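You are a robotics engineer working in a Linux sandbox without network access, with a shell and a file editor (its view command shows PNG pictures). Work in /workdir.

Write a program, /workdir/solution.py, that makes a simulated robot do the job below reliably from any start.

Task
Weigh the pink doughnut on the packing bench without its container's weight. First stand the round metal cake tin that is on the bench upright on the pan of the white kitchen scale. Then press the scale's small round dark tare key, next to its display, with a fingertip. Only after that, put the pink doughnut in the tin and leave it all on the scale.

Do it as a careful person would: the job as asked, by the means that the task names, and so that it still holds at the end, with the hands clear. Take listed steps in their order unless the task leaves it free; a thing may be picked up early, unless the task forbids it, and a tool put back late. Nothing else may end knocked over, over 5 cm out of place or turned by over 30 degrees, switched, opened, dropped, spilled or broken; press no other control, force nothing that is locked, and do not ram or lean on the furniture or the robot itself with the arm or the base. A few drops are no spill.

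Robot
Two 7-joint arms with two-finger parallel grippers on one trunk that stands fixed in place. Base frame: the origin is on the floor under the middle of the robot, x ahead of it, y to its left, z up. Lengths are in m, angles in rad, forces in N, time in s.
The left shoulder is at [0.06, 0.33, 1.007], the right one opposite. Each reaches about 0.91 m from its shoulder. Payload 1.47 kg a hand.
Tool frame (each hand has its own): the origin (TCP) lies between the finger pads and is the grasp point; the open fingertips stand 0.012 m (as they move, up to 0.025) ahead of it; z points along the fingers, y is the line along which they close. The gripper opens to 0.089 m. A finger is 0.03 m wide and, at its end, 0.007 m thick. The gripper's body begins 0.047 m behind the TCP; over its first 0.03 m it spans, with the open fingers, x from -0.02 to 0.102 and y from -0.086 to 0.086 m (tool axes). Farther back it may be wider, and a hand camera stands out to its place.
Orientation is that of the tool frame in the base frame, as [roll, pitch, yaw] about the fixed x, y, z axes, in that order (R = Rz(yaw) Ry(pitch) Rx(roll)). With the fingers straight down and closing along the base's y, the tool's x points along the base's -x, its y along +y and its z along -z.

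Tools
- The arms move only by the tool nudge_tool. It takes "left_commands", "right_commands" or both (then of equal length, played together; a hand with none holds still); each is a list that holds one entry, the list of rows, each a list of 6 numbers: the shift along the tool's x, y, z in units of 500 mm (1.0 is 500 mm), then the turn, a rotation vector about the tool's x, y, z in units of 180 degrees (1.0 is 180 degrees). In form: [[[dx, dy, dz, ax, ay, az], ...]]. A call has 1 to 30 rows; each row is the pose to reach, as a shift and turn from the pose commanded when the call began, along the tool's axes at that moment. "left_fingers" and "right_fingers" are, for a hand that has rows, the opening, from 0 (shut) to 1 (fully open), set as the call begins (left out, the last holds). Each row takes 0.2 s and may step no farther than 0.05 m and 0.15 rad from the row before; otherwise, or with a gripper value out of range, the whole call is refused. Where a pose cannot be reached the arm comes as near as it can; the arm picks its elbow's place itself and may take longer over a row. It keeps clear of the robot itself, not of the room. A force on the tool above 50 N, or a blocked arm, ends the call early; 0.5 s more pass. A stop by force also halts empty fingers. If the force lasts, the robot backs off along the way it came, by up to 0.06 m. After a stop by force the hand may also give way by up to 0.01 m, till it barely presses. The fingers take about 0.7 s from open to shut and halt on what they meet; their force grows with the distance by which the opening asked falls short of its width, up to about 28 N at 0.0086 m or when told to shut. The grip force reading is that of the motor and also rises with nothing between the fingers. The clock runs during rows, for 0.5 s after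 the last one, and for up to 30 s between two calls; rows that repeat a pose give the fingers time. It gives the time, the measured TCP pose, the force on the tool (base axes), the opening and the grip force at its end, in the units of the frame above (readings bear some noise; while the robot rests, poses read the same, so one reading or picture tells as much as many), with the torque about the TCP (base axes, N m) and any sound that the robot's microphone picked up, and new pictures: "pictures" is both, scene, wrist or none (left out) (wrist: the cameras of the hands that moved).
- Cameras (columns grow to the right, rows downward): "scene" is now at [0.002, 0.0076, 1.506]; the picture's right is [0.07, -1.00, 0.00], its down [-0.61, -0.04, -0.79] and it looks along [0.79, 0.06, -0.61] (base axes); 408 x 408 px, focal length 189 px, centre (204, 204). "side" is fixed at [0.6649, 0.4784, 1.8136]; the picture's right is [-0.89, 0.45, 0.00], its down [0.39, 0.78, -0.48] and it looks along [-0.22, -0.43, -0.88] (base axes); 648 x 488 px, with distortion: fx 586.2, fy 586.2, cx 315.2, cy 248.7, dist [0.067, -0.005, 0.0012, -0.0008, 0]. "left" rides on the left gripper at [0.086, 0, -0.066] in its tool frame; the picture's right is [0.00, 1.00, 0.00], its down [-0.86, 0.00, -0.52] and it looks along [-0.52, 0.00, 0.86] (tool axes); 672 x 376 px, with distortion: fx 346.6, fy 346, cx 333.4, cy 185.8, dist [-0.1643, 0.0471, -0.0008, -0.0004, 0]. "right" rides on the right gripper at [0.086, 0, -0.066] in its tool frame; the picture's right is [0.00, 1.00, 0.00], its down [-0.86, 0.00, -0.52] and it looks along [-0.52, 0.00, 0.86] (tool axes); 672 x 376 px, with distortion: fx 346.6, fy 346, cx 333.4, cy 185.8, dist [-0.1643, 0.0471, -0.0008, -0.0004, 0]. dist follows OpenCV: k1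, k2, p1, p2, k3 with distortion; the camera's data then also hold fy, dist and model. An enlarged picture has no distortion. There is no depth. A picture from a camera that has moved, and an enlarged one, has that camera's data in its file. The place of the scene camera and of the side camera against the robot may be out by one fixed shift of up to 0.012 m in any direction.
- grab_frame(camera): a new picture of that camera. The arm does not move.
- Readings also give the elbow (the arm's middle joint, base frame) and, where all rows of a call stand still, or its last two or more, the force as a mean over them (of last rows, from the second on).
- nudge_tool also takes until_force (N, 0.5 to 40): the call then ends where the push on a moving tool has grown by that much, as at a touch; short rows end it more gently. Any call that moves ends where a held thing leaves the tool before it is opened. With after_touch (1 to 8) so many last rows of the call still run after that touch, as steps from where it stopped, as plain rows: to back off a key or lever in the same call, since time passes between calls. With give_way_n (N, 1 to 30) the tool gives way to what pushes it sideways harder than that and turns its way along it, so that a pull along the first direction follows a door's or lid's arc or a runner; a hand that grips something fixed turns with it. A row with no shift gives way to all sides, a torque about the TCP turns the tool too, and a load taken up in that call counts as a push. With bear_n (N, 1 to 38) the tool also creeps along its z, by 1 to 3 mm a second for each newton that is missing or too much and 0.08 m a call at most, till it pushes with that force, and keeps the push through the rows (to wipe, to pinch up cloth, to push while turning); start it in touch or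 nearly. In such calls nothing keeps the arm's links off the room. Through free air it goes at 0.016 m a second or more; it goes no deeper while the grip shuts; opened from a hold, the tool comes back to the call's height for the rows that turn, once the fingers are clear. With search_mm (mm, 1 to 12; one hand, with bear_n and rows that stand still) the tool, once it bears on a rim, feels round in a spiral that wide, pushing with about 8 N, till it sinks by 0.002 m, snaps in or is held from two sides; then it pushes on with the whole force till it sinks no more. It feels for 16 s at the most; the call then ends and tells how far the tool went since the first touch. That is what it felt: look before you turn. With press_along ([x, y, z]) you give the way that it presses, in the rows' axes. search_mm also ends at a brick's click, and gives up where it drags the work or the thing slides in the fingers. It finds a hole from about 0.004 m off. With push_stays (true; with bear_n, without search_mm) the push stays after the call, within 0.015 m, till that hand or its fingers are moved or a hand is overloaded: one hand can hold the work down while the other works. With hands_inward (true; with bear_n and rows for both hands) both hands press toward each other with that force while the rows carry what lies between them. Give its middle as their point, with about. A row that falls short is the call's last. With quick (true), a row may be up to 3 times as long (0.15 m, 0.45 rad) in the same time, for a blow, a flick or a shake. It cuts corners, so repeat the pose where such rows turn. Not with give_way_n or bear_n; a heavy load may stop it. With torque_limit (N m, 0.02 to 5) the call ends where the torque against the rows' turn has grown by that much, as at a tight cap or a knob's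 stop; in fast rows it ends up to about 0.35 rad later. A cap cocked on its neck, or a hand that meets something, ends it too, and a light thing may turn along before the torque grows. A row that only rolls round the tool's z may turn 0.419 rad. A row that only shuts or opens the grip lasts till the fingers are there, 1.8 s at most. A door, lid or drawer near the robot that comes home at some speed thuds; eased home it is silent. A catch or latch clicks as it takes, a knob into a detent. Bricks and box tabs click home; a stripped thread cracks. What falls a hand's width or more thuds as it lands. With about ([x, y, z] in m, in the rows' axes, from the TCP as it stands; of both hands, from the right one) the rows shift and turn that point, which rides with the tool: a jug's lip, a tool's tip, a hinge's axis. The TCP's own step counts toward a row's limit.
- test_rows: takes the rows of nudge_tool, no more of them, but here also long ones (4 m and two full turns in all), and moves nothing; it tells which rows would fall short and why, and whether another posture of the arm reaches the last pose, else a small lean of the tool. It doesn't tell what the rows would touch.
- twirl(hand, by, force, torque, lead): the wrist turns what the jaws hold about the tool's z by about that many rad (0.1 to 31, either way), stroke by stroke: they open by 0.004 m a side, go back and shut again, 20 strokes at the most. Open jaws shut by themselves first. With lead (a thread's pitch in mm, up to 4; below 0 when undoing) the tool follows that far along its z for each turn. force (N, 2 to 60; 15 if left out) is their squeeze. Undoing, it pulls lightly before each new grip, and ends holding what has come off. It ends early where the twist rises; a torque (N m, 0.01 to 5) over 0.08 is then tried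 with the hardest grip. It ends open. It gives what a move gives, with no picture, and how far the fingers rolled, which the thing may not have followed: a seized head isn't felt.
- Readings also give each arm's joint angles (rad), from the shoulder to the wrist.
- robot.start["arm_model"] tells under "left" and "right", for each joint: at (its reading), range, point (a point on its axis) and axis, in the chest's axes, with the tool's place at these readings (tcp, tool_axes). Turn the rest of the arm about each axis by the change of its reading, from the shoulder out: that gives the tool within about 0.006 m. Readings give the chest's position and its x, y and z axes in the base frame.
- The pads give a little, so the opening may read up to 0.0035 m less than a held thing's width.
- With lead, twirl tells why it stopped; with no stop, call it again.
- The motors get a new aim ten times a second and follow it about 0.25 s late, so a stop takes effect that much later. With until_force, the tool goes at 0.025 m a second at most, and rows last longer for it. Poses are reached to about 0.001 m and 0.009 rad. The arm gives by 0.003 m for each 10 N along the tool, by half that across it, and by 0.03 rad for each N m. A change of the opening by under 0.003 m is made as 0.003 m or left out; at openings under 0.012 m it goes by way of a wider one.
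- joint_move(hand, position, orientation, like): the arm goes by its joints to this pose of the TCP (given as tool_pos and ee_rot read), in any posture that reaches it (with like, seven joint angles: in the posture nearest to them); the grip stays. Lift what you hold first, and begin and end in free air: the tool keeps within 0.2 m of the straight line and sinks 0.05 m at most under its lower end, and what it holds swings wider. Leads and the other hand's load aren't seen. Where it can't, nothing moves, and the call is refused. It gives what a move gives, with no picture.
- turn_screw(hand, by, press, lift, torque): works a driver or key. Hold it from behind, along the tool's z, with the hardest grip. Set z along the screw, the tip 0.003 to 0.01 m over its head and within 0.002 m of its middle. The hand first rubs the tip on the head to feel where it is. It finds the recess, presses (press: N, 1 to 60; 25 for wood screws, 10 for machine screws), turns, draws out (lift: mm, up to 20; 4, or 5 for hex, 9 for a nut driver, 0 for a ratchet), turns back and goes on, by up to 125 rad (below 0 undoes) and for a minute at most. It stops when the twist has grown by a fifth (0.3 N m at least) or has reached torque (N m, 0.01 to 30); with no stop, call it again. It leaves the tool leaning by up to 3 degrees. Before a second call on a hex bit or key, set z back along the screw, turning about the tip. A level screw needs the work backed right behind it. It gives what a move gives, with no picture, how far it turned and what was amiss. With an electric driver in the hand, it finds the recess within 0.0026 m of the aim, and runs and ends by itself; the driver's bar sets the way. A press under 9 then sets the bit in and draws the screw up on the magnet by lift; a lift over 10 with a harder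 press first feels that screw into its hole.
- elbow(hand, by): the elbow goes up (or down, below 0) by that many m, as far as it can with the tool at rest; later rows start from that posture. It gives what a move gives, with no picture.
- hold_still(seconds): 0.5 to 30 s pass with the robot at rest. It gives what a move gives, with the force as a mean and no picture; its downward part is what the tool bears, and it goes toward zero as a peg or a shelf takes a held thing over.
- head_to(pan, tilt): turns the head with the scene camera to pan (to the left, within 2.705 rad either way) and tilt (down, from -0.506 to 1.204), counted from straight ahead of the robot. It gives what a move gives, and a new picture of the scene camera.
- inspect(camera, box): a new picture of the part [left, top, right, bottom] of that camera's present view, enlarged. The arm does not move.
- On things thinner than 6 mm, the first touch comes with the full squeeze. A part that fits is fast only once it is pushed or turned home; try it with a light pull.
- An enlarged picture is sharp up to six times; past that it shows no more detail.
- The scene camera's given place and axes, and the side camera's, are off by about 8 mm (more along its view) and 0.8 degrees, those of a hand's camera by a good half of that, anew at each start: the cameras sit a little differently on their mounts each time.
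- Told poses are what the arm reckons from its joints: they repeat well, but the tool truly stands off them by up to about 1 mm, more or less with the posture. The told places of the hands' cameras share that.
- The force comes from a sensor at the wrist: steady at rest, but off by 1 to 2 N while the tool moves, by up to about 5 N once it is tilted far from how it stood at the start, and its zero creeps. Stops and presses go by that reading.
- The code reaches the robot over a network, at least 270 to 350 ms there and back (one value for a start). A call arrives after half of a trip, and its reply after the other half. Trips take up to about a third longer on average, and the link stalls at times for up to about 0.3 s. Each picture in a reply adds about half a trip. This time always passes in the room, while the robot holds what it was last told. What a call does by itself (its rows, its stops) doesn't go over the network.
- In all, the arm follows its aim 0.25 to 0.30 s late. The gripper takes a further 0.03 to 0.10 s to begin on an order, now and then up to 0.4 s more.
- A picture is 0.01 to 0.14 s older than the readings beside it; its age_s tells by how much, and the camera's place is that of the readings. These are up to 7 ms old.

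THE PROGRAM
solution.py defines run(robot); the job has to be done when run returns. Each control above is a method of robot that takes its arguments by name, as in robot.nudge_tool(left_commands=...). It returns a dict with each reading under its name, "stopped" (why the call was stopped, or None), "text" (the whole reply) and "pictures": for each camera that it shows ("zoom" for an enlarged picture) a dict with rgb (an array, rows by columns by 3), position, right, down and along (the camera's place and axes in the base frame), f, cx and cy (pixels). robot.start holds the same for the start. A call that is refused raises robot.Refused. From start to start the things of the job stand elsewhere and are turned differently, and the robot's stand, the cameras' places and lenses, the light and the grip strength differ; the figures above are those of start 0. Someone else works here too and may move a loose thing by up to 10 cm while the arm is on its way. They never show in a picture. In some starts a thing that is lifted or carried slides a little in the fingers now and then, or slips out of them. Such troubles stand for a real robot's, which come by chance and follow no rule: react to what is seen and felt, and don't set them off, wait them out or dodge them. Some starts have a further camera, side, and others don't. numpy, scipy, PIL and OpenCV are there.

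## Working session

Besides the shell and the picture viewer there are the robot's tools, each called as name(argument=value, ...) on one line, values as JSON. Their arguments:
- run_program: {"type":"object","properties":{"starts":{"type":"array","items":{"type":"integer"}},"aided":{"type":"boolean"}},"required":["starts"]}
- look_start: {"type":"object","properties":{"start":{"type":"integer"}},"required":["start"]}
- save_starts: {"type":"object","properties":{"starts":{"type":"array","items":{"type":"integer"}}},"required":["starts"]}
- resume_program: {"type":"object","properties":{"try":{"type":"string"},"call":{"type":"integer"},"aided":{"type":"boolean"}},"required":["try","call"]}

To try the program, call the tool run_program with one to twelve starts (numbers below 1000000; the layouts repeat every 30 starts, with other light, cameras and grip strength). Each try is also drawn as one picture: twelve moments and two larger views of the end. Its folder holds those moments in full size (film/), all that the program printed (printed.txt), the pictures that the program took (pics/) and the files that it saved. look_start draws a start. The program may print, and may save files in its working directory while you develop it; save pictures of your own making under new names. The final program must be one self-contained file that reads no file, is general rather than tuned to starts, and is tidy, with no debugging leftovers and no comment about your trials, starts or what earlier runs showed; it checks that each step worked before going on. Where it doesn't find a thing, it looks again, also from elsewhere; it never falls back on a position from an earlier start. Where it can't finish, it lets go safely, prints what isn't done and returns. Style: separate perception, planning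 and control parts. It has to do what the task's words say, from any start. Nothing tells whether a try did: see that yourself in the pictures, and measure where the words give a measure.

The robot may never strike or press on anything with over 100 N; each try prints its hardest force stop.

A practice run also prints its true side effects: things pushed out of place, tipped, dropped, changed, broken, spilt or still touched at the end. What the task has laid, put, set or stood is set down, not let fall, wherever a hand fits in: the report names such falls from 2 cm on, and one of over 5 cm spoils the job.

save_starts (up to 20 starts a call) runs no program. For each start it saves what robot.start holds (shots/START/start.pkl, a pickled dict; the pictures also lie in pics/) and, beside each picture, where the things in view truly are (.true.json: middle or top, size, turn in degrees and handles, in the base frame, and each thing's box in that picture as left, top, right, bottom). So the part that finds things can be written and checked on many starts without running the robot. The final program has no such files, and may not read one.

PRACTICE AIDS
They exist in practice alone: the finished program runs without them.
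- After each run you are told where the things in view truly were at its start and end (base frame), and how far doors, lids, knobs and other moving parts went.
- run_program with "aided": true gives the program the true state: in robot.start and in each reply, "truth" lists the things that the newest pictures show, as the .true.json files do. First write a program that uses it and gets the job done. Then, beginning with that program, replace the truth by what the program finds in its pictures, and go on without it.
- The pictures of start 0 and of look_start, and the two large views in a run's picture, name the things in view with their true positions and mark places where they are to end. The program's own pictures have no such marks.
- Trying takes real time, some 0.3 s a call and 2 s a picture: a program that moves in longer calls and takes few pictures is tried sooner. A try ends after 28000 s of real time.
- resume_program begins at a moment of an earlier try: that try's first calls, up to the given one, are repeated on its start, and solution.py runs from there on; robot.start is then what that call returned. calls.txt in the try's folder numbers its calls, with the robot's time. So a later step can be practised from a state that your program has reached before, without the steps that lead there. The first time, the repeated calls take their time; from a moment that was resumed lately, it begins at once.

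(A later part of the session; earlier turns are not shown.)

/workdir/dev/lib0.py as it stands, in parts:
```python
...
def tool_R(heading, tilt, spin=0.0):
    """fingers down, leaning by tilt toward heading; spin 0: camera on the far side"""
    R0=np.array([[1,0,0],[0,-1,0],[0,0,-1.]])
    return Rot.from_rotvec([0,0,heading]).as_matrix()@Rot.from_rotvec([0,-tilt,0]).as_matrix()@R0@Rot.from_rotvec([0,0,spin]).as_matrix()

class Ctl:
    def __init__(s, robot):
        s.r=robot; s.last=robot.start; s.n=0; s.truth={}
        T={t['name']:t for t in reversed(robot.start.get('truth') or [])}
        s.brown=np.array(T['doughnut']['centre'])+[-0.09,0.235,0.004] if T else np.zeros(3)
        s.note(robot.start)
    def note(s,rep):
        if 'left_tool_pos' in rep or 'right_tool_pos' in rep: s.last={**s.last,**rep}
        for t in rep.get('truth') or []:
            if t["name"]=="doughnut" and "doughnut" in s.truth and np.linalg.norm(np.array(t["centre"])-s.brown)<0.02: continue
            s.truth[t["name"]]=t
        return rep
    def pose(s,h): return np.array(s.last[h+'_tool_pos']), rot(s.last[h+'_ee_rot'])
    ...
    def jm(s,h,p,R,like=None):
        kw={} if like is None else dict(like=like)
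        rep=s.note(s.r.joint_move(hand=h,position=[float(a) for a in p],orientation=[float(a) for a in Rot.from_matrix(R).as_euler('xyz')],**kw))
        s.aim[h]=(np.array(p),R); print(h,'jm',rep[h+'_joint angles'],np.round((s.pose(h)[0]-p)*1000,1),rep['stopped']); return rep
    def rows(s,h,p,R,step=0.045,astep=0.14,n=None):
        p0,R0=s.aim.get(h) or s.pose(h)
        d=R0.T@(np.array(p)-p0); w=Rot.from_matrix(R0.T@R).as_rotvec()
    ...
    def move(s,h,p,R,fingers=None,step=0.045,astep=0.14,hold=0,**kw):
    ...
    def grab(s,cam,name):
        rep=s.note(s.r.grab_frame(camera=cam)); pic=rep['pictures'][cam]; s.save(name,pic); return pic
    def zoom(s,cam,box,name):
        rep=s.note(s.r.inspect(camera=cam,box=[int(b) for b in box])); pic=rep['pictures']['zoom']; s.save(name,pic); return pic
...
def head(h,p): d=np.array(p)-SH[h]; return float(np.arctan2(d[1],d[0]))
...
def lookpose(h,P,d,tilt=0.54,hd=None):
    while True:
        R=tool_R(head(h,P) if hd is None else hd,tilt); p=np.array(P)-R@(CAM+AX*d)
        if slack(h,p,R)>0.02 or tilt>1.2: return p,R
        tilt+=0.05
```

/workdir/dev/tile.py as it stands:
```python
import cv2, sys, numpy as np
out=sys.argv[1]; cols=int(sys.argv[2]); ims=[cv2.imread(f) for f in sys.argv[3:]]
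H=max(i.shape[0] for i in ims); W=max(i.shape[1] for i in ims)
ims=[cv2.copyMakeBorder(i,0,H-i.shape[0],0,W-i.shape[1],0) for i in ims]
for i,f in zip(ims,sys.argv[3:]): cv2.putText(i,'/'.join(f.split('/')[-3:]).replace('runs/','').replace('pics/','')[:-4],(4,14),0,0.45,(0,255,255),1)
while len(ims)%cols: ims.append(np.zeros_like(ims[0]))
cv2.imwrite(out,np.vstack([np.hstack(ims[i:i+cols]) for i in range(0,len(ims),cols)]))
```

```bash
cd /workdir/runs/007_start0; grep -v '^\(left\|right\)_\|^chest\|^head\|^time' printed.txt | cut -c1-190 | head -48; python3 ../../dev/tile.py ../../dev/t.png 3 survey_left.png survey_right.png scale1.png tin1.png tin2.png tin4.png tin5.png scale2.png key1.png key2.png key4.png key5.png
```

```text
left jm [-0.358, -0.956, -0.031, 2.409, 0.621, 1.042, -0.873] [-0.1  0.4 -0.2] None
right jm [-0.356, -0.96, -0.03, 2.412, 0.621, 1.038, -0.866] [ 0.   0.2 -0.1] None
right move [ 0.5746 -0.0295  1.0972] err [-0.3  0.8  0.4] ang 0.006 F [1.1, -1.9, 0.2] T [0.23, 0.15, 0.16] w 0.0888 ff 0.1 None
right move [ 0.631  -0.2832  1.0492] err [ 0.2  0.2 -0.5] ang 0.005 F [1.1, -1.7, 0.5] T [0.21, 0.19, 0.14] w 0.0888 ff 0.0 None
right move [ 0.6756 -0.3478  0.97  ] err [-0.1  0.2 -0.3] ang 0.002 F [1.5, -1.6, 0.5] T [0.2, 0.24, 0.12] w 0.0396 ff 0.0 None
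right move [ 0.6756 -0.3478  0.92  ] err [-0.2 -0.4 -0.1] ang 0.002 F [1.5, -1.6, 0.3] T [0.2, 0.22, 0.12] w 0.0396 ff 0.0 None
right move [ 0.6756 -0.3478  0.92  ] err [-0.2 -0.2  0. ] ang 0.004 F [1.7, -1.6, 0.0] T [0.15, 0.18, 0.13] w 0.0089 ff 27.7 None
right move [ 0.6756 -0.3478  0.965 ] err [-0.1 -0.2 -0.6] ang 0.004 F [1.7, -1.5, -1.2] T [0.11, 0.24, 0.11] w 0.0089 ff 28.0 None
{'name': 'round cake tin', 'centre': [0.672, -0.283, 0.935], 'size': [0.138, 0.138, 0.08], 'yaw': -1.0, 'tilt': 0, 'foot_top_z': [0.894, 0.976]}
right move [ 0.6423 -0.0687  0.965 ] err [ 0.1 -0.5  0.1] ang 0.002 F [1.4, -2.1, -1.3] T [0.21, 0.14, 0.18] w 0.0089 ff 27.9 None
{'name': 'round cake tin', 'centre': [0.611, -0.013, 0.936], 'size': [0.138, 0.138, 0.08], 'yaw': 24.0, 'tilt': 1, 'foot_top_z': [0.895, 0.977]}
right move [ 0.6423 -0.0687  0.928 ] err [ 0.3 -0.7  9.9] ang 0.001 F [1.2, -1.6, 0.5] T [0.17, 0.09, 0.15] w 0.0089 ff 28.3 stopped in row 12 (right hand): the force on the tool changed by 
right joints allow a turn about the tool's z of: [3.84, -3.665]
stopped in row 12 (right hand): the force on the tool changed by as much as was asked; the commanded pose now lies on the row's line, as far along as the tool got
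{'name': 'round cake tin', 'centre': [0.611, -0.013, 0.909], 'size': [0.138, 0.138, 0.08], 'yaw': 24.0, 'tilt': 1, 'foot_top_z': [0.868, 0.95]}
right move [ 0.6426 -0.0694  0.9379] err [0. 1. 0.] ang 0.001 F [0.7, -1.8, 0.4] T [0.21, 0.13, 0.13] w 0.0359 ff 0.2 None
right move [ 0.6426 -0.0694  0.9979] err [-0.3  0.4 -0.1] ang 0.001 F [1.2, -1.9, 0.3] T [0.25, 0.18, 0.17] w 0.0359 ff 0.0 None
right move [ 0.5451 -0.0304  1.0972] err [-0.2 -0.4 -0.3] ang 0.002 F [1.4, -2.8, 0.1] T [0.33, 0.17, 0.21] w 0.0888 ff 0.2 None
{'name': 'round cake tin', 'centre': [0.611, -0.014, 0.908], 'size': [0.138, 0.138, 0.08], 'yaw': 25.0, 'tilt': 0, 'foot_top_z': [0.868, 0.948]}
right move [ 0.4647 -0.065   0.9402] err [-0.1 -0.4  0.5] ang 0.004 F [1.5, -1.7, 0.5] T [0.23, 0.23, 0.13] w 0.0 ff 22.8 None
right move [ 0.5045 -0.065   0.9113] err [-0.4  0.8  1.3] ang 0.002 F [1.6, -1.9, 0.4] T [0.24, 0.23, 0.15] w 0.0 ff 22.6 None
right move [ 0.5045 -0.065   0.8913] err [0.6 0.5 6.3] ang 0.004 F [1.3, -2.3, 2.2] T [0.21, 0.2, 0.14] w 0.0 ff 22.2 stopped in row 11 (right hand): the force on the tool changed by as much
right joints allow a turn about the tool's z of: [3.142, -4.189]
heard: click
stopped in row 11 (right hand): the force on the tool changed by as much as was asked; the commanded pose now lies on the row's line, as far along as the tool got
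{'name': 'kitchen scale tare button', 'centre': [0.504, -0.065, 0.868], 'handles': [[0.504, -0.065, 0.869]], 'moves': 'slides', 'axis': [0.0, 0.0, -1.0], 'now': 0.0015, 'shut_open': [0.0, 0.
right move [ 0.4647 -0.065   0.9402] err [-0.7  0.3 -0.5] ang 0.008 F [1.4, -1.8, 0.2] T [0.23, 0.21, 0.13] w 0.0 ff 23.3 None
right move [ 0.611 -0.014  0.988] err [-0.5 -0.6 -1.4] ang 0.006 F [0.5, 0.2, 0.0] T [-0.03, 0.07, 0.0] w 0.0759 ff 0.1 None
right move [ 0.611 -0.014  0.933] err [-0.6  0.1 -1.2] ang 0.005 F [0.3, -0.1, -0.1] T [0.03, 0.05, 0.0] w 0.0759 ff 0.1 None
right move [ 0.611 -0.014  0.888] err [-0.9  0.2 26.2] ang 0.006 F [0.7, -0.4, 0.4] T [0.06, 0.04, 0.0] w 0.0759 ff 0.0 stopped in row 8 (right hand): the force on the tool changed by as muc
DEPTH 0.0 0.076 0.03380000000000005
right move [ 0.611 -0.014  0.988] err [ 0.5 -0.4 -0. ] ang 0.007 F [0.2, -0.2, 0.1] T [0.03, 0.04, 0.0] w 0.0759 ff 0.1 None
right move [ 0.611 -0.014  0.988] err [ 0.5 -0.5 -0.1] ang 0.007 F [0.2, -0.4, -0.2] T [0.06, 0.03, 0.0] w 0.0888 ff 0.2 None
right move [ 0.611 -0.014  0.933] err [ 0.8 -0.1  0. ] ang 0.007 F [0.4, 0.0, -0.1] T [0.01, 0.05, 0.0] w 0.0888 ff 0.0 None
right move [ 0.611 -0.014  0.888] err [ 0.6 -0.3 28.1] ang 0.007 F [0.2, 0.2, 0.0] T [0.01, 0.06, 0.0] w 0.0888 ff 0.1 stopped in row 8 (right hand): the force on the tool changed by as much
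DEPTH 0.0 0.0888 0.03190000000000004
right move [ 0.611 -0.014  0.988] err [ 0.1 -0.3  0.2] ang 0.006 F [0.2, -0.3, 0.1] T [0.05, 0.03, 0.0] w 0.0888 ff 0.1 None
right move [ 0.611 -0.014  0.988] err [-0.1  0.1 -0. ] ang 0.009 F [0.9, -1.0, 0.3] T [0.14, 0.14, 0.05] w 0.0759 ff 0.0 None
right move [ 0.611 -0.014  0.933] err [ 0.1 -0.4  0.6] ang 0.007 F [0.6, -1.1, 0.3] T [0.16, 0.09, 0.06] w 0.0759 ff 0.0 None
right move [ 0.611 -0.014  0.888] err [ 0.2 -0.1 32. ] ang 0.006 F [1.0, -1.2, 0.1] T [0.19, 0.14, 0.08] w 0.0759 ff 0.2 stopped in row 7 (right hand): the force on the tool changed by as mu
DEPTH 0.3 0.076 0.028000000000000025
right move [ 0.611 -0.014  0.988] err [-0.8 -0.4  0.4] ang 0.005 F [1.2, -1.2, -0.1] T [0.18, 0.18, 0.07] w 0.0759 ff 0.1 None
right move [ 0.611 -0.014  0.988] err [-0.3 -0.6  0.5] ang 0.005 F [0.6, -1.2, 0.3] T [0.17, 0.09, 0.05] w 0.0888 ff 0.1 None
right move [ 0.611 -0.014  0.933] err [-0.1 -0.5  0.3] ang 0.005 F [0.7, -1.6, 0.1] T [0.21, 0.1, 0.07] w 0.0888 ff 0.0 None
right move [ 0.611 -0.014  0.888] err [-0.5 -0.5 36.6] ang 0.005 F [0.7, -1.1, 0.5] T [0.16, 0.13, 0.06] w 0.0888 ff 0.0 stopped in row 5 (right hand): the force on the tool changed by as mu
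DEPTH 0.3 0.0888 0.023400000000000087
right move [ 0.611 -0.014  0.988] err [-0.3  0.2 -0.5] ang 0.005 F [0.9, -1.1, -0.4] T [0.17, 0.12, 0.06] w 0.0888 ff 0.2 None
right move [ 0.611 -0.014  0.988] err [-0.1  0.5  0.4] ang 0.005 F [1.1, -2.1, 0.2] T [0.27, 0.17, 0.17] w 0.0759 ff 0.1 None
```

View /workdir/dev/t.png

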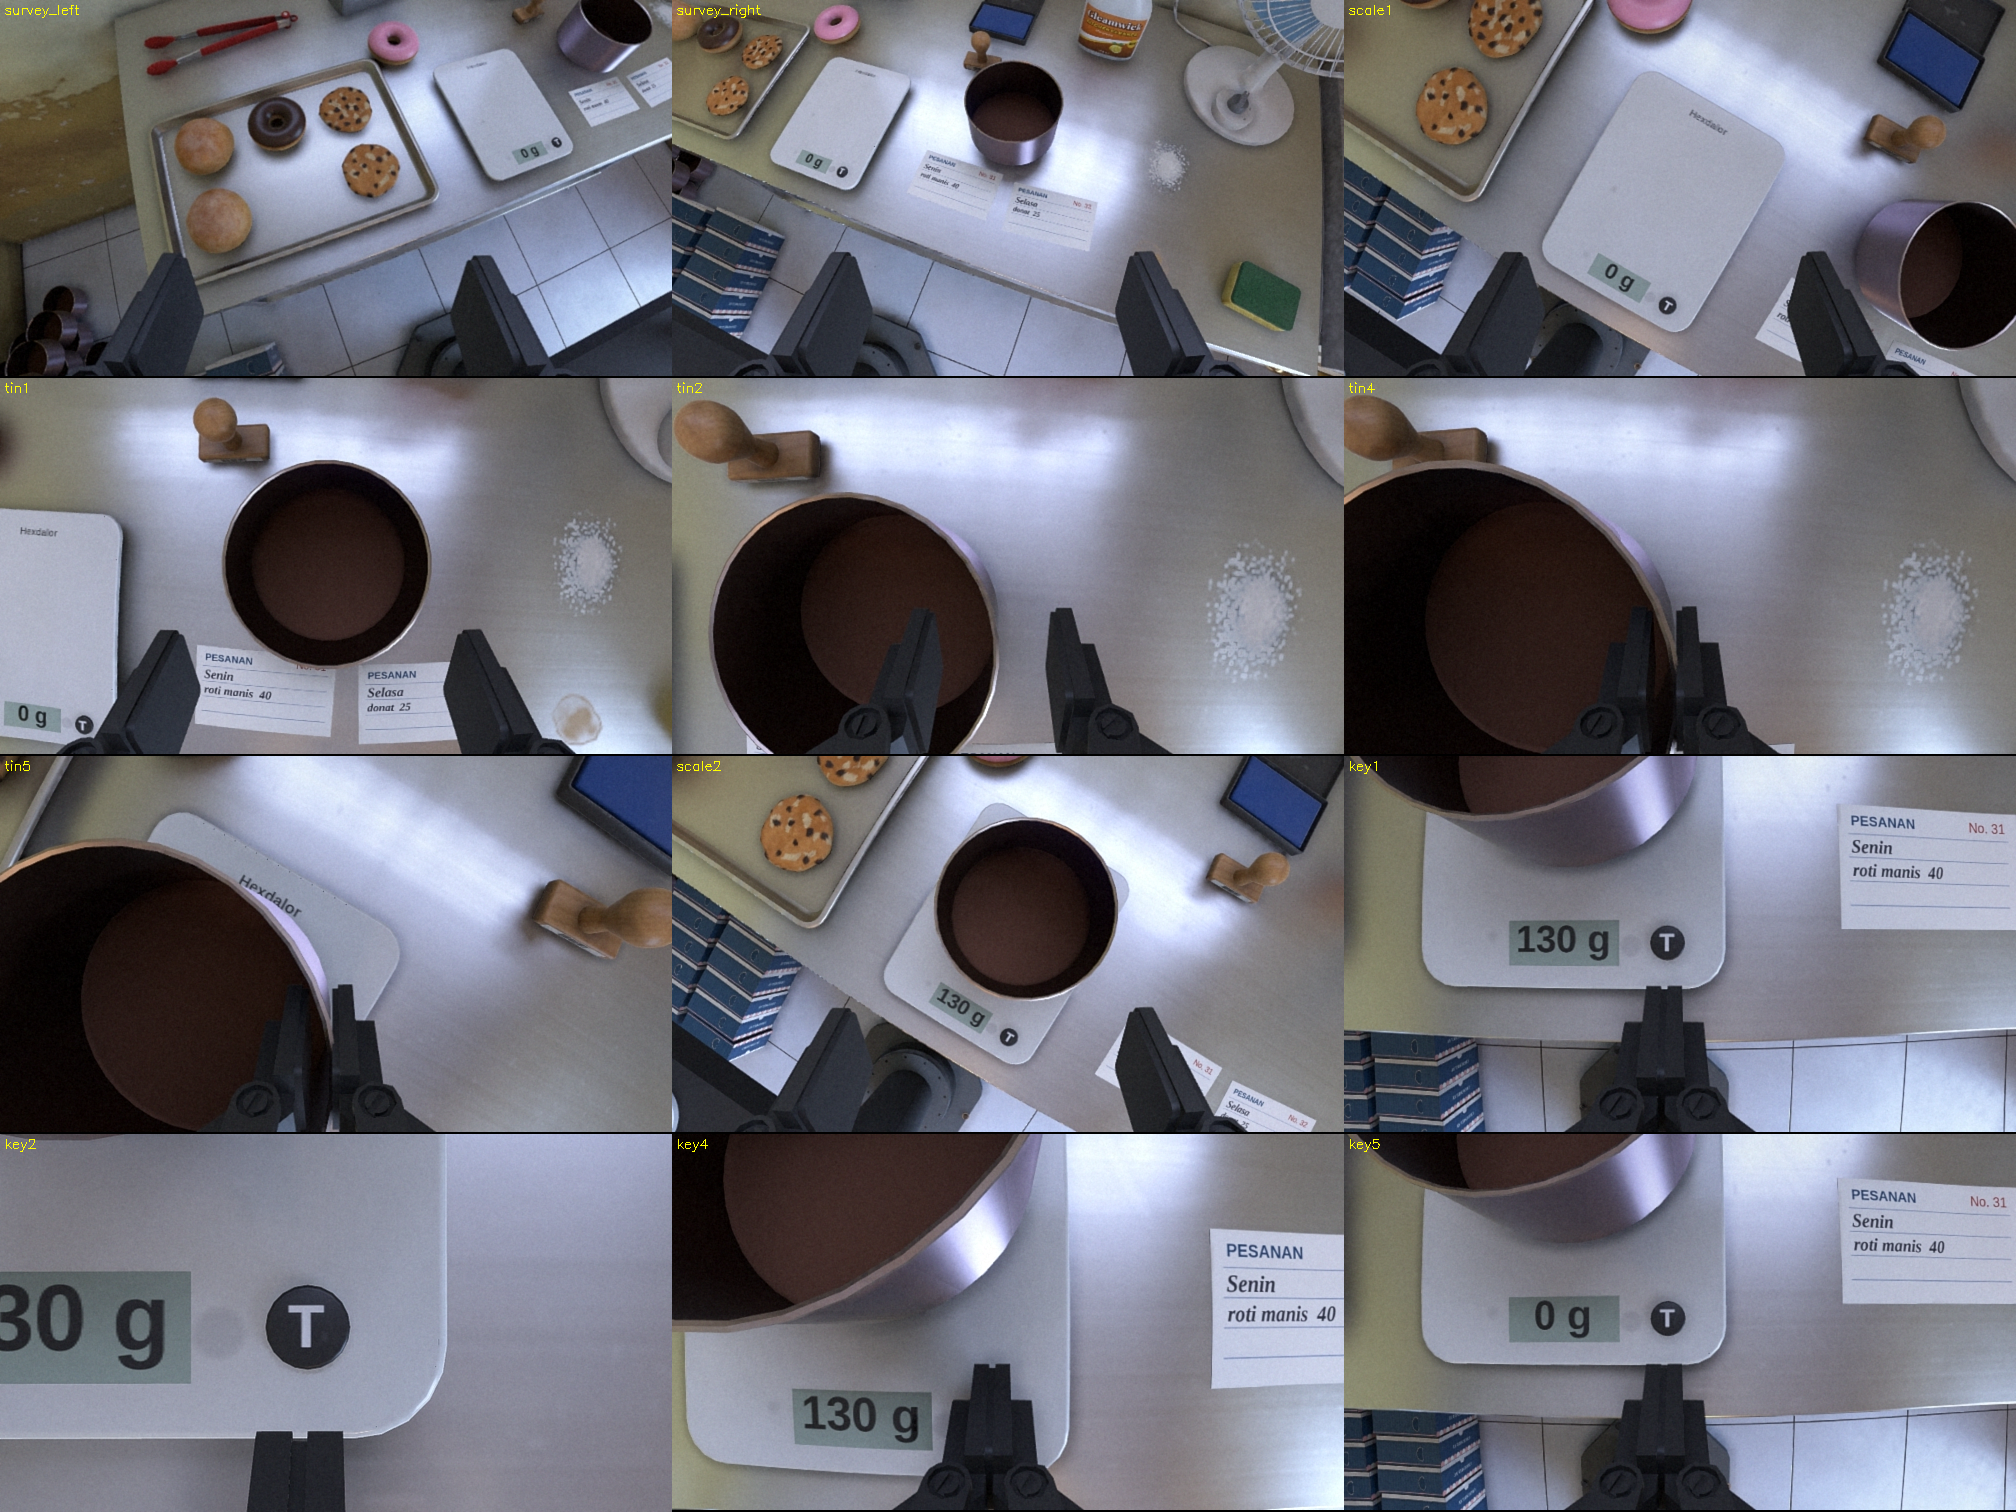

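```bash
cd /workdir; sed -n 26,36p runs/007_start0/calls.txt; cat > dev/e4.py <<'E'
def run(robot):
    c=Ctl(robot); T=c.truth; h='right'
    c.aim[h]=c.pose(h)
    c.grab(h,'a')
    for tilt,roll,sh in ((0,0.3,0.0),(0,0.4,0.004),(0.3,0.3,0.0),(0.3,0.4,0.004),(0.3,0.4,0.009),(0.5,0.4,0.004)):
        top=np.array(T['round cake tin']['centre'])+[0,0,0.04]
        R0=tool_R(head(h,top),tilt); f=np.array([np.cos(head(h,top)),np.sin(head(h,top)),0])
        R=Rot.from_rotvec(f*roll).as_matrix()@R0
        lean=R[:,2]-R0[:,2]; lean[2]=0; lean/=np.linalg.norm(lean)
        top=top+lean*sh
        c.move(h,top+[0,0,0.04],R,fingers=1)
        c.move(h,top+[0,0,-0.015],R)
        rep=c.move(h,top+[0,0,-0.06],R,step=0.003,until_force=2)
        d=top[2]-c.pose(h)[0][2]
        c.grab(h,'b')
        print('DEPTH',tilt,roll,sh,round(d,4),T['round cake tin']['centre'],T['round cake tin']['tilt'],rep['right_contact_force'])
        c.zoom('scene',[170,160,270,260],f'z{tilt}_{roll}_{sh}')
        c.move(h,top+[0,0,0.04],R)
E
python3 - <<'E'
s=open('/workdir/dev/lib0.py').read()
s=s.replace("if T else np.zeros(3)","if 'doughnut' in T else np.zeros(3)").replace("rep['stopped'])\n        return rep\n    def save","(rep['stopped'] or '')[:18])\n        return rep\n    def save")
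open('/workdir/dev/lib0.py','w').write(s)
E
cat dev/lib0.py dev/e4.py > solution.py
```

```text
26 43.0 s inspect
27 44.5 s nudge_tool
28 44.8 s grab_frame
29 47.9 s nudge_tool
30 48.2 s grab_frame
31 49.8 s nudge_tool
32 50.1 s grab_frame
33 52.5 s nudge_tool
34 53.8 s nudge_tool
35 56.2 s nudge_tool
36 57.6 s nudge_tool
```

resume_program(try="007_start0", call=32, aided=true)

```text
start 0: the program ran to its end; ended at 92 s after 37 calls; force stops 0; side effects: none; picture: runs/008_start0/film.png
truly, at the start (base frame, m): round cake tin middle [0.67, -0.28, 0.89], turned 0.0 degrees; kitchen scale pan top [0.608, -0.01, 0.868], turned -90.0 degrees; kitchen scale tare button middle [0.504, -0.065, 0.869], slid to -0.0 (shut 0.0, open 0.002); doughnut middle [0.77, 0.11, 0.866]; sponge middle [0.53, -0.7, 0.866]; cookie middle [0.565, 0.235, 0.861], turned 0.0 degrees; kitchen scale middle [0.59, -0.01, 0.859], turned -90.0 degrees
truly, at the end (base frame, m): round cake tin middle [0.626, -0.026, 0.908], turned 22.0 degrees; kitchen scale pan top [0.608, -0.01, 0.868], turned -90.0 degrees; kitchen scale tare button middle [0.504, -0.065, 0.869], slid to -0.0 (shut 0.0, open 0.002); doughnut middle [0.77, 0.11, 0.866]; kitchen scale middle [0.59, -0.01, 0.859], turned -90.0 degrees; rubber stamp middle [0.77, -0.19, 0.889], turned -85.0 degrees; order card middle [0.55, -0.23, 0.85], turned -90.0 degrees; cookie middle [0.675, 0.235, 0.861], turned 70.0 degrees; cookie middle [0.565, 0.235, 0.861], turned 0.0 degrees; tape dispenser middle [0.91, 0.1, 0.886], turned -80.0 degrees; ink pad middle [0.91, -0.19, 0.858], turned -90.0 degrees; doughnut middle [0.68, 0.345, 0.87]; order card middle [0.55, -0.38, 0.85], turned -85.0 degrees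; baking tray middle [0.62, 0.35, 0.859], turned 90.0 degrees; bread roll middle [0.561, 0.465, 0.877]
truly, parts that move: kitchen scale tare button slides from 0 (shut) to 2 (open) mm: -0 at the start, -0 to 1.5 on the way, -0 at the end; desk fan vanes turns from 0 (shut) to 180 (open) degrees: 0 at the start, 0 to 0 on the way, 0 at the end; desk fan speed dial turns from 0 (shut) to 120 (open) degrees: 0 at the start, 0 to 0 on the way, 0 at the end
.908] 0 [0.4, -0.4, -0.1]
right move [ 0.611  -0.0125  0.988 ] err [ 0.3 -1.1 -0.2] ang 0.002 F [0.6, -0.2, -0.3] T [0.05, 0.09, 0.02] w 0.0888 ff 0.0 
right move [ 0.616 -0.019  0.988] err [ 0.9 -0.2  0.6] ang 0.004 F [0.6, -1.5, -0.3] T [0.22, 0.08, 0.06] w 0.0888 ff 0.0 
right move [ 0.616 -0.019  0.933] err [ 2.6 -0.5  9.2] ang 0.017 F [0.9, -1.3, 11.4] T [-0.54, -0.04, 0.07] w 0.0892 ff 0.7 
right move [ 0.616 -0.019  0.888] err [ 2.1 -0.8 54.4] ang 0.016 F [1.5, -1.7, 2.1] T [0.09, 0.13, 0.11] w 0.0888 ff 0.5 stopped in row 2 (
DEPTH 0.3 0.3 0.0 0.0056 [0.619, -0.022, 0.908] 0 [1.5, -1.7, 2.1]
right move [ 0.616 -0.019  0.988] err [-1.4 -0.3 -0.5] ang 0.022 F [0.7, -1.5, 0.1] T [0.2, 0.09, 0.06] w 0.0888 ff 0.1 
right move [ 0.6161 -0.0175  0.988 ] err [-1.5 -0.4 -1.1] ang 0.022 F [1.2, -1.6, 0.0] T [0.22, 0.15, 0.1] w 0.0888 ff 0.1 
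right move [ 0.6161 -0.0175  0.933 ] err [ 0.6  0.7 14.9] ang 0.018 F [-2.8, -0.9, 21.9] T [-1.38, -0.1, -0.09] w 0.0892 ff 0.8 
right move [ 0.6161 -0.0175  0.888 ] err [ 0.5  1.5 58.8] ang 0.029 F [0.7, -1.0, 0.7] T [0.11, 0.1, 0.07] w 0.0888 ff 0.0 stopped in row 2 (
DEPTH 0.3 0.4 0.004 0.0012 [0.621, -0.023, 0.908] 0 [0.7, -1.0, 0.7]
right move [ 0.6161 -0.0175  0.988 ] err [ 1.   0.7 -0.3] ang 0.004 F [0.5, -1.2, 0.2] T [0.15, 0.07, 0.05] w 0.0888 ff 0.1 
right move [ 0.6167 -0.0151  0.988 ] err [ 0.8 -0.8 -0.4] ang 0.010 F [0.8, -1.2, -0.1] T [0.17, 0.1, 0.07] w 0.0888 ff 0.0 
right move [ 0.6167 -0.0151  0.933 ] err [ 2.9 -0.7 11.8] ang 0.020 F [-0.6, -0.7, 15.3] T [-0.9, -0.15, 0.01] w 0.0888 ff 0.3 
right move [ 0.6167 -0.0151  0.888 ] err [ 2.4 -0.4 57. ] ang 0.020 F [0.9, -1.1, 1.9] T [0.09, 0.08, 0.08] w 0.0888 ff 0.1 stopped in row 2 (
DEPTH 0.3 0.4 0.009 0.003 [0.623, -0.024, 0.908] 0 [0.9, -1.1, 1.9]
right move [ 0.6167 -0.0151  0.988 ] err [-0.9 -2.3 -0.9] ang 0.025 F [1.0, -1.5, -0.3] T [0.21, 0.12, 0.08] w 0.0888 ff 0.0 
right move [ 0.6211 -0.0205  0.988 ] err [-1.4 -1.3 -1.1] ang 0.029 F [1.3, -2.1, -0.2] T [0.27, 0.16, 0.18] w 0.0888 ff 0.2 
right move [ 0.6211 -0.0205  0.933 ] err [ 2.2 -0.5 19.2] ang 0.019 F [-4.1, -3.0, 28.7] T [-1.64, 0.02, -0.06] w 0.0895 ff 1.7 
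right move [ 0.6211 -0.0205  0.888 ] err [ 3.8 -0.5 63.1] ang 0.038 F [1.0, -2.5, 2.8] T [0.03, 0.08, 0.16] w 0.0888 ff 0.0 stopped in row 1 (
DEPTH 0.5 0.4 0.004 -0.0031 [0.627, -0.026, 0.908] 0 [1.0, -2.5, 2.8]
right move [ 0.6211 -0.0205  0.988 ] err [-0.9  0.8 -0.3] ang 0.011 F [0.9, -1.9, 0.3] T [0.21, 0.12, 0.14] w 0.0888 ff 0.0
```

```bash
cd /workdir; cat > dev/e5.py <<'E'
def run(robot):
    c=Ctl(robot); T=c.truth; h='right'
    c.brown=np.array([0.68,0.345,0.87])
    c.aim[h]=c.pose(h); c.aim['left']=c.pose('left')
    c.move(h,c.pose(h)[0]+[0,0,0.1],c.pose(h)[1])
    c.move(h,[0.40,-0.36,1.22],tool_R(0.35,0.9)); c.grab(h,'r')
    h='left'
    dn=np.array([0.77,0.11,0.866])
    c.move(h,*lookpose(h,dn,0.2)); c.grab(h,'d1')
    R=tool_R(head(h,dn),TP); G=dn-R@OFF
    c.move(h,G+[0,0,0.04],R); c.grab(h,'d2')
    c.move(h,G,R,step=0.005,until_force=3)
    c.move(h,G-R[:,2]*0.003,R,fingers=W/0.0888,hold=3); c.grab(h,'d3')
    c.move(h,G+[0,0,0.03],R,step=0.01,hold=3); c.grab(h,'d4'); print(T['doughnut'])
    c.move(h,G+[0,0,0.135],R,step=0.02)
    top=np.array(T['round cake tin']['centre'])+[0,0,0.04]
    R=tool_R(head(h,top),TQ)
    c.move(h,top+[0,0,0.06],R,step=0.02,astep=0.08); c.grab(h,'d5'); print(T['doughnut'],c.pose(h)[0])
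    c.move(h,top+[0,0,-0.028],R,step=0.005,until_force=1.5); c.grab(h,'d6'); print(T['doughnut'],c.pose(h)[0])
    c.grab('side','s6')
    p=c.aim[h][0]
    c.move(h,p,R,fingers=1,hold=3); c.grab(h,'d7'); print(T['doughnut'])
    c.move(h,top+[0,0,0.04],R,step=0.01)
    c.move(h,*lookpose(h,top+[-0.04,0,-0.08],0.33)); c.grab(h,'d8'); print(T['doughnut'],T['round cake tin'])
TP=0.6; TQ=0.0; OFF=np.array([-0.002,0,0.010]); W=0.075
E
cat dev/lib0.py dev/e5.py > solution.py
```

```text
(no output)
```

resume_program(try="007_start0", call=32, aided=true)

```text
start 0: the program ran to its end; ended at 88 s after 23 calls; force stops 0; side effects: none; picture: runs/009_start0/film.png
truly, at the start (base frame, m): round cake tin middle [0.67, -0.28, 0.89], turned 0.0 degrees; kitchen scale pan top [0.608, -0.01, 0.868], turned -90.0 degrees; kitchen scale tare button middle [0.504, -0.065, 0.869], slid to -0.0 (shut 0.0, open 0.002); doughnut middle [0.77, 0.11, 0.866]; sponge middle [0.53, -0.7, 0.866]; cookie middle [0.565, 0.235, 0.861], turned 0.0 degrees; kitchen scale middle [0.59, -0.01, 0.859], turned -90.0 degrees
truly, at the end (base frame, m): round cake tin middle [0.611, -0.014, 0.908], turned 25.0 degrees; kitchen scale pan top [0.608, -0.01, 0.868], turned -90.0 degrees; kitchen scale tare button middle [0.504, -0.065, 0.869], slid to -0.0 (shut 0.0, open 0.002); doughnut middle [0.809, 0.096, 0.866]; kitchen scale middle [0.59, -0.01, 0.859], turned -90.0 degrees; cookie middle [0.565, 0.235, 0.861], turned 0.0 degrees; order card middle [0.55, -0.23, 0.85], turned -90.0 degrees; cookie middle [0.675, 0.235, 0.861], turned 70.0 degrees; rubber stamp middle [0.77, -0.19, 0.889], turned -85.0 degrees; order card middle [0.55, -0.38, 0.85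], turned -85.0 degrees; baking tray middle [0.62, 0.35, 0.859], turned 90.0 degrees; doughnut middle [0.68, 0.345, 0.87]; tape dispenser middle [0.91, 0.1, 0.886], turned -80.0 degrees
truly, parts that move: kitchen scale tare button slides from 0 (shut) to 2 (open) mm: -0 at the start, -0 to -0 on the way, -0 at the end
.5 
right move [ 0.4  -0.36  1.22] err [-0.1  1.1  0.5] ang 0.004 F [2.7, -3.2, 0.9] T [0.26, 0.36, 0.45] w 0.0 ff 22.7 
left move [0.7326 0.1216 0.9652] err [0.2 1.  1.4] ang 0.003 F [0.1, 0.1, -0.1] T [-0.01, 0.01, 0.0] w 0.0888 ff 0.1 
left move [0.7662 0.1112 0.9154] err [0.1 0.4 0.9] ang 0.004 F [0.2, -0.1, 0.2] T [0.01, 0.04, 0.01] w 0.0888 ff 0.0 
left move [0.7662 0.1112 0.8754] err [0.3 0.5 0.3] ang 0.002 F [0.3, 0.2, -0.4] T [-0.05, 0.02, -0.02] w 0.0888 ff 0.7 
left move [0.7646 0.1117 0.8779] err [0.5 0.2 0.7] ang 0.002 F [0.2, 0.3, 0.1] T [-0.04, 0.03, -0.03] w 0.0751 ff 0.5 
left move [0.7662 0.1112 0.9054] err [0.  0.5 0.1] ang 0.002 F [0.2, 0.1, -0.7] T [-0.02, 0.03, 0.0] w 0.0751 ff 0.1 
{'name': 'doughnut', 'centre': [0.772, 0.11, 0.883], 'corners': [[0.747, 0.144, 0.895], [0.736, 0.089, 0.891], [0.793, 0.074, 0.873], [0.807, 0.134, 0.873]], 'top_z': 0.913}
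left move [0.7662 0.1112 1.0104] err [-0.2  0.8  0.9] ang 0.002 F [0.3, 0.2, -0.1] T [-0.02, 0.03, 0.0] w 0.0747 ff 0.1 
left move [ 0.611 -0.014  1.008] err [-0.1  0.8  0.3] ang 0.003 F [-0.3, -0.1, -0.1] T [0.02, -0.01, -0.02] w 0.0747 ff 0.0 
{'name': 'doughnut', 'centre': [0.809, 0.096, 0.866], 'corners': [[0.786, 0.135, 0.866], [0.77, 0.074, 0.866], [0.831, 0.057, 0.866], [0.847, 0.118, 0.866]], 'top_z': 0.883} [ 0.6109 -0.0132  1.0083]
left move [ 0.611 -0.014  0.92 ] err [0.3 0.2 0.5] ang 0.002 F [-0.1, 0.3, -0.3] T [-0.05, 0.0, 0.01] w 0.0747 ff 0.1 
{'name': 'doughnut', 'centre': [0.809, 0.096, 0.866], 'corners': [[0.786, 0.135, 0.866], [0.77, 0.074, 0.866], [0.831, 0.057, 0.866], [0.847, 0.118, 0.866]], 'top_z': 0.883} [ 0.6113 -0.0138  0.9205]
left move [ 0.611 -0.014  0.92 ] err [0.3 0.3 0.6] ang 0.002 F [0.0, 0.3, 0.0] T [-0.04, 0.0, 0.01] w 0.0888 ff 0.1 
{'name': 'doughnut', 'centre': [0.809, 0.096, 0.866], 'corners': [[0.786, 0.135, 0.866], [0.77, 0.074, 0.866], [0.831, 0.057, 0.866], [0.847, 0.118, 0.866]], 'top_z': 0.883}
left move [ 0.611 -0.014  0.988] err [0.1 0.3 0.3] ang 0.002 F [0.1, 0.3, -0.2] T [-0.04, 0.01, 0.0] w 0.0888 ff 0.1 
left move [0.5389 0.0076 1.0972] err [0.4 0.4 0.2] ang 0.001 F [0.2, 0.3, 0.0] T [-0.05, 0.03, -0.01] w 0.0888 ff 0.1 
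{'name': 'doughnut', 'centre': [0.809, 0.096, 0.866], 'corners': [[0.786, 0.135, 0.866], [0.77, 0.074, 0.866], [0.831, 0.057, 0.866], [0.847, 0.118, 0.866]], 'top_z': 0.883} {'name': 'round cake tin', 'centre': [0.611, -0.014, 0.908], 'size': [0.138, 0.138, 0.08], 'yaw': 25.0, 'tilt': 0, 'foot_top_z': [0.868, 0.948]}
```

```bash
cd /workdir/runs/009_start0; python3 ../../dev/tile.py ../../dev/t.png 2 d2.png d3.png d4.png d5.png
```

```text
(no output)
```

View /workdir/dev/t.png

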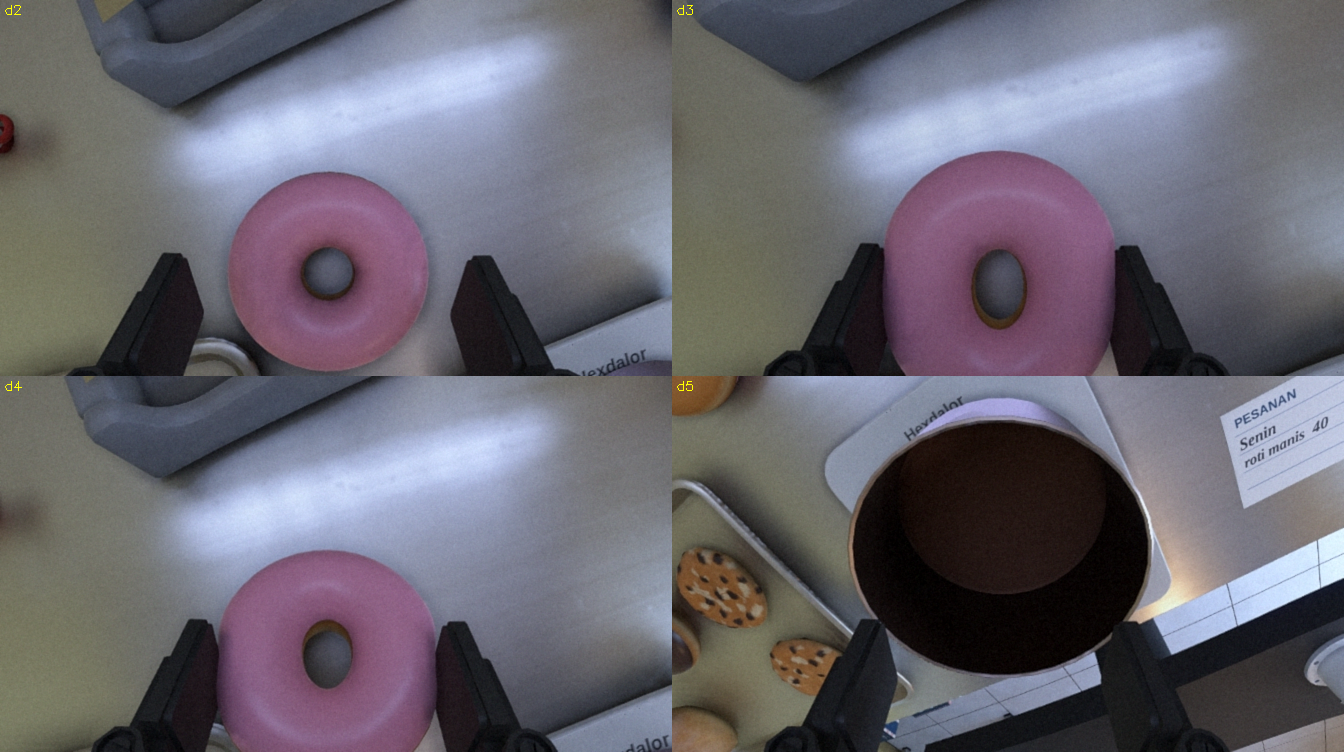

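```bash
cd /workdir; cat > dev/e6.py <<'E'
def run(robot):
    c=Ctl(robot); T=c.truth
    h='left'
    dn=np.array([0.77,0.11,0.866])
    c.jm(h,[0.55,0.2,1.1],tool_R(-0.3,0.6))
    out=[]
    def state(R):
        c.grab(h,'x'); d=T['doughnut']
        cs=np.array(d['corners']); n=np.cross(cs[0]-cs[2],cs[1]-cs[3]); n*=np.sign(n[2])/np.linalg.norm(n)
        return np.round(R.T@(np.array(d['centre'])-c.pose(h)[0])*1000), round(float(np.arcsin(n@[np.cos(-0.3),np.sin(-0.3),0])),2)
    for i,(TP,OFF,W) in enumerate(((0.6,[0,0,0.004],0.074),(0.6,[0,0,0.004],0.068),(0.6,[0,0,0.010],0.068),(0.6,[0,0,0.010],0.062),(0.6,[0,0,0.015],0.062))):
        c.move(h,*lookpose(h,dn,0.16)); c.grab(h,f'before{i}'); dn=np.array(T['doughnut']['centre'])
        R=tool_R(head(h,dn),TP); G=dn-R@OFF
        adv=np.sqrt(0.055**2-(0.035465-(0.0888-W)/2)**2)-0.042039
        c.move(h,G+[0,0,0.04],R)
        c.move(h,G,R,step=0.005,until_force=3)
        c.move(h,G-R[:,2]*adv*0.8,R,fingers=W/0.0888,hold=3); s0=state(R); ff=c.last['left_finger_force']
        c.move(h,G+[0,0,0.035],R,step=0.01); s1=state(R)
        c.note(robot.hold_still(seconds=8)); s2=state(R); c.grab(h,f'held{i}')
        out.append((TP,OFF,W,round(adv,4),ff,c.last['left_finger_force'],s0,s1,s2))
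        c.move(h,G-R[:,2]*adv*0.8,R,step=0.01)
        c.move(h,G,R,fingers=1,hold=3)
        c.move(h,G+[0,0,0.04],R,step=0.01)
    c.move(h,*lookpose(h,dn,0.16)); c.grab(h,f'before5')
    for o in out: print(o)
E
cat dev/lib0.py dev/e6.py > solution.py
```

```text
(no output)
```

run_program(starts=[0], aided=true)

```text
start 0: the program ran to its end; ended at 130 s after 73 calls; force stops 0; side effects: none; picture: runs/010_start0/film.png
truly, at the start (base frame, m): round cake tin middle [0.67, -0.28, 0.89], turned 0.0 degrees; kitchen scale pan top [0.608, -0.01, 0.868], turned -90.0 degrees; kitchen scale tare button middle [0.504, -0.065, 0.869], slid to -0.0 (shut 0.0, open 0.002); doughnut middle [0.77, 0.11, 0.866]; sponge middle [0.53, -0.7, 0.866]; cookie middle [0.565, 0.235, 0.861], turned 0.0 degrees; kitchen scale middle [0.59, -0.01, 0.859], turned -90.0 degrees
truly, at the end (base frame, m): round cake tin middle [0.67, -0.28, 0.89], turned 0.0 degrees; kitchen scale pan top [0.608, -0.01, 0.868], turned -90.0 degrees; kitchen scale tare button middle [0.504, -0.065, 0.869], slid to -0.0 (shut 0.0, open 0.002); doughnut middle [0.773, 0.109, 0.866]; cookie middle [0.675, 0.235, 0.861], turned 70.0 degrees; tape dispenser middle [0.91, 0.1, 0.886], turned -80.0 degrees; kitchen scale middle [0.59, -0.01, 0.859], turned -90.0 degrees; cookie middle [0.565, 0.235, 0.861], turned 0.0 degrees; doughnut middle [0.68, 0.345, 0.87]; baking tray middle [0.62, 0.35, 0.859], turned 90.0 degrees; tongs middle [0.876, 0.397, 0.865], turned 88.0 degrees; rubber stamp middle [0.77, -0.19, 0.889], turned -85.0 degrees; bread roll middle [0.68, 0.459, 0.877]; ink pad middle [0.91, -0.19, 0.858], turned -90.0 degrees; sponge middle [0.53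, -0.7, 0.866]; bread roll middle [0.561, 0.465, 0.877]
truly, parts that move: kitchen scale tare button slides from 0 (shut) to 2 (open) mm: -0 at the start, -0 to -0 on the way, -0 at the end
] T [-0.01, 0.03, -0.02] w 0.0888 ff 0.1 
left move [0.761  0.1128 0.8798] err [ 0.2 -0.6 -0.4] ang 0.003 F [0.2, 0.2, 0.1] T [-0.02, 0.0, 0.0] w 0.0625 ff 1.5 
left move [0.7646 0.1117 0.9093] err [ 0.4 -0.4 -0.6] ang 0.003 F [-0.1, 0.3, -0.5] T [-0.03, 0.01, -0.02] w 0.0622 ff 1.1 
left move [0.761  0.1128 0.8798] err [ 0.1 -0.2  1.6] ang 0.005 F [0.3, 0.4, 1.4] T [-0.04, 0.01, -0.03] w 0.0625 ff 1.6 
left move [0.7646 0.1117 0.8743] err [0.4 0.2 0. ] ang 0.004 F [0.3, 0.2, -0.2] T [-0.02, 0.03, 0.0] w 0.0888 ff 0.2 
left move [0.7646 0.1117 0.9143] err [ 0.3 -0.1 -0.2] ang 0.003 F [0.3, 0.4, -0.2] T [-0.05, 0.03, -0.04] w 0.0888 ff 0.1 
left move [0.7325 0.1216 0.9252] err [ 0.3 -0.  -0.3] ang 0.003 F [0.3, 0.1, -0.2] T [-0.02, 0.03, -0.01] w 0.0888 ff 0.1 
left move [0.7619 0.1125 0.9194] err [-0.1 -0.4  0.1] ang 0.002 F [0.4, 0.1, 0.4] T [-0.01, 0.08, 0.01] w 0.0888 ff 0.0 
left move [0.7619 0.1125 0.8794] err [ 0.3 -0.1 -0.7] ang 0.002 F [0.2, 0.2, 0.0] T [-0.02, 0.03, 0.01] w 0.0888 ff 0.1 
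left move [0.7583 0.1136 0.8849] err [ 0.2 -0.4 -0.4] ang 0.001 F [0.4, 0.2, 0.4] T [-0.04, 0.04, -0.02] w 0.0625 ff 1.5 
left move [0.7619 0.1125 0.9144] err [0.1 0.2 0.2] ang 0.001 F [0.3, 0.5, -0.6] T [-0.05, 0.03, -0.03] w 0.0622 ff 0.6 
left move [0.7583 0.1136 0.8849] err [0.1 0.2 1. ] ang 0.001 F [0.1, 0.4, 1.7] T [-0.05, -0.01, -0.01] w 0.0625 ff 1.7 
left move [0.7619 0.1125 0.8794] err [ 0.2  0.2 -0.2] ang 0.001 F [0.3, 0.4, 0.0] T [-0.05, 0.03, -0.02] w 0.0888 ff 0.0 
left move [0.7619 0.1125 0.9194] err [0.1 0.4 0. ] ang 0.001 F [0.1, 0.2, -0.1] T [-0.01, 0.01, 0.0] w 0.0888 ff 0.1 
left move [0.7325 0.1216 0.9262] err [ 0.4 -0.1 -1.1] ang 0.002 F [0.1, 0.7, -0.2] T [-0.08, 0.01, -0.05] w 0.0888 ff 0.0 
(0.6, [0, 0, 0.004], 0.074, np.float64(0.0053), 0.6, 1.0, (array([ 1., -0.,  8.]), 0.0), (array([-1.,  0., 12.]), 0.03), (array([-4.,  0., 15.]), 0.07))
(0.6, [0, 0, 0.004], 0.068, np.float64(0.0069), 1.5, 0.8, (array([0., 0., 9.]), -0.0), (array([-2.,  0., 13.]), 0.03), (array([-6.,  0., 16.]), 0.1))
(0.6, [0, 0, 0.01], 0.068, np.float64(0.0069), 1.5, 0.2, (array([ 2.,  1., 15.]), 0.0), (array([-3.,  0., 21.]), 0.15), (array([-7.,  0., 24.]), 0.17))
(0.6, [0, 0, 0.01], 0.062, np.float64(0.0083), 1.5, 1.0, (array([ 1.,  0., 16.]), 0.0), (array([-2., -0., 20.]), 0.11), (array([-7., -0., 24.]), 0.13))
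(0.6, [0, 0, 0.015], 0.062, np.float64(0.0083), 1.5, 0.2, (array([-0., -0., 21.]), 0.0), (array([-6., -0., 28.]), 0.2), (array([-11.,   0.,  31.]), 0.33))
```

```bash
cd /workdir/runs/010_start0; python3 - <<'E'
import cv2,numpy as np
a=[cv2.imread(f'before{i}.png')[60:320,200:470] for i in range(6)]
b=[cv2.imread(f'held{i}.png')[116:376,200:470] for i in range(5)]+[np.zeros((260,270,3),np.uint8)]
cv2.imwrite('../../dev/t.png',np.vstack([np.hstack(a),np.hstack(b)]))
E
```

```text
(no output)
```

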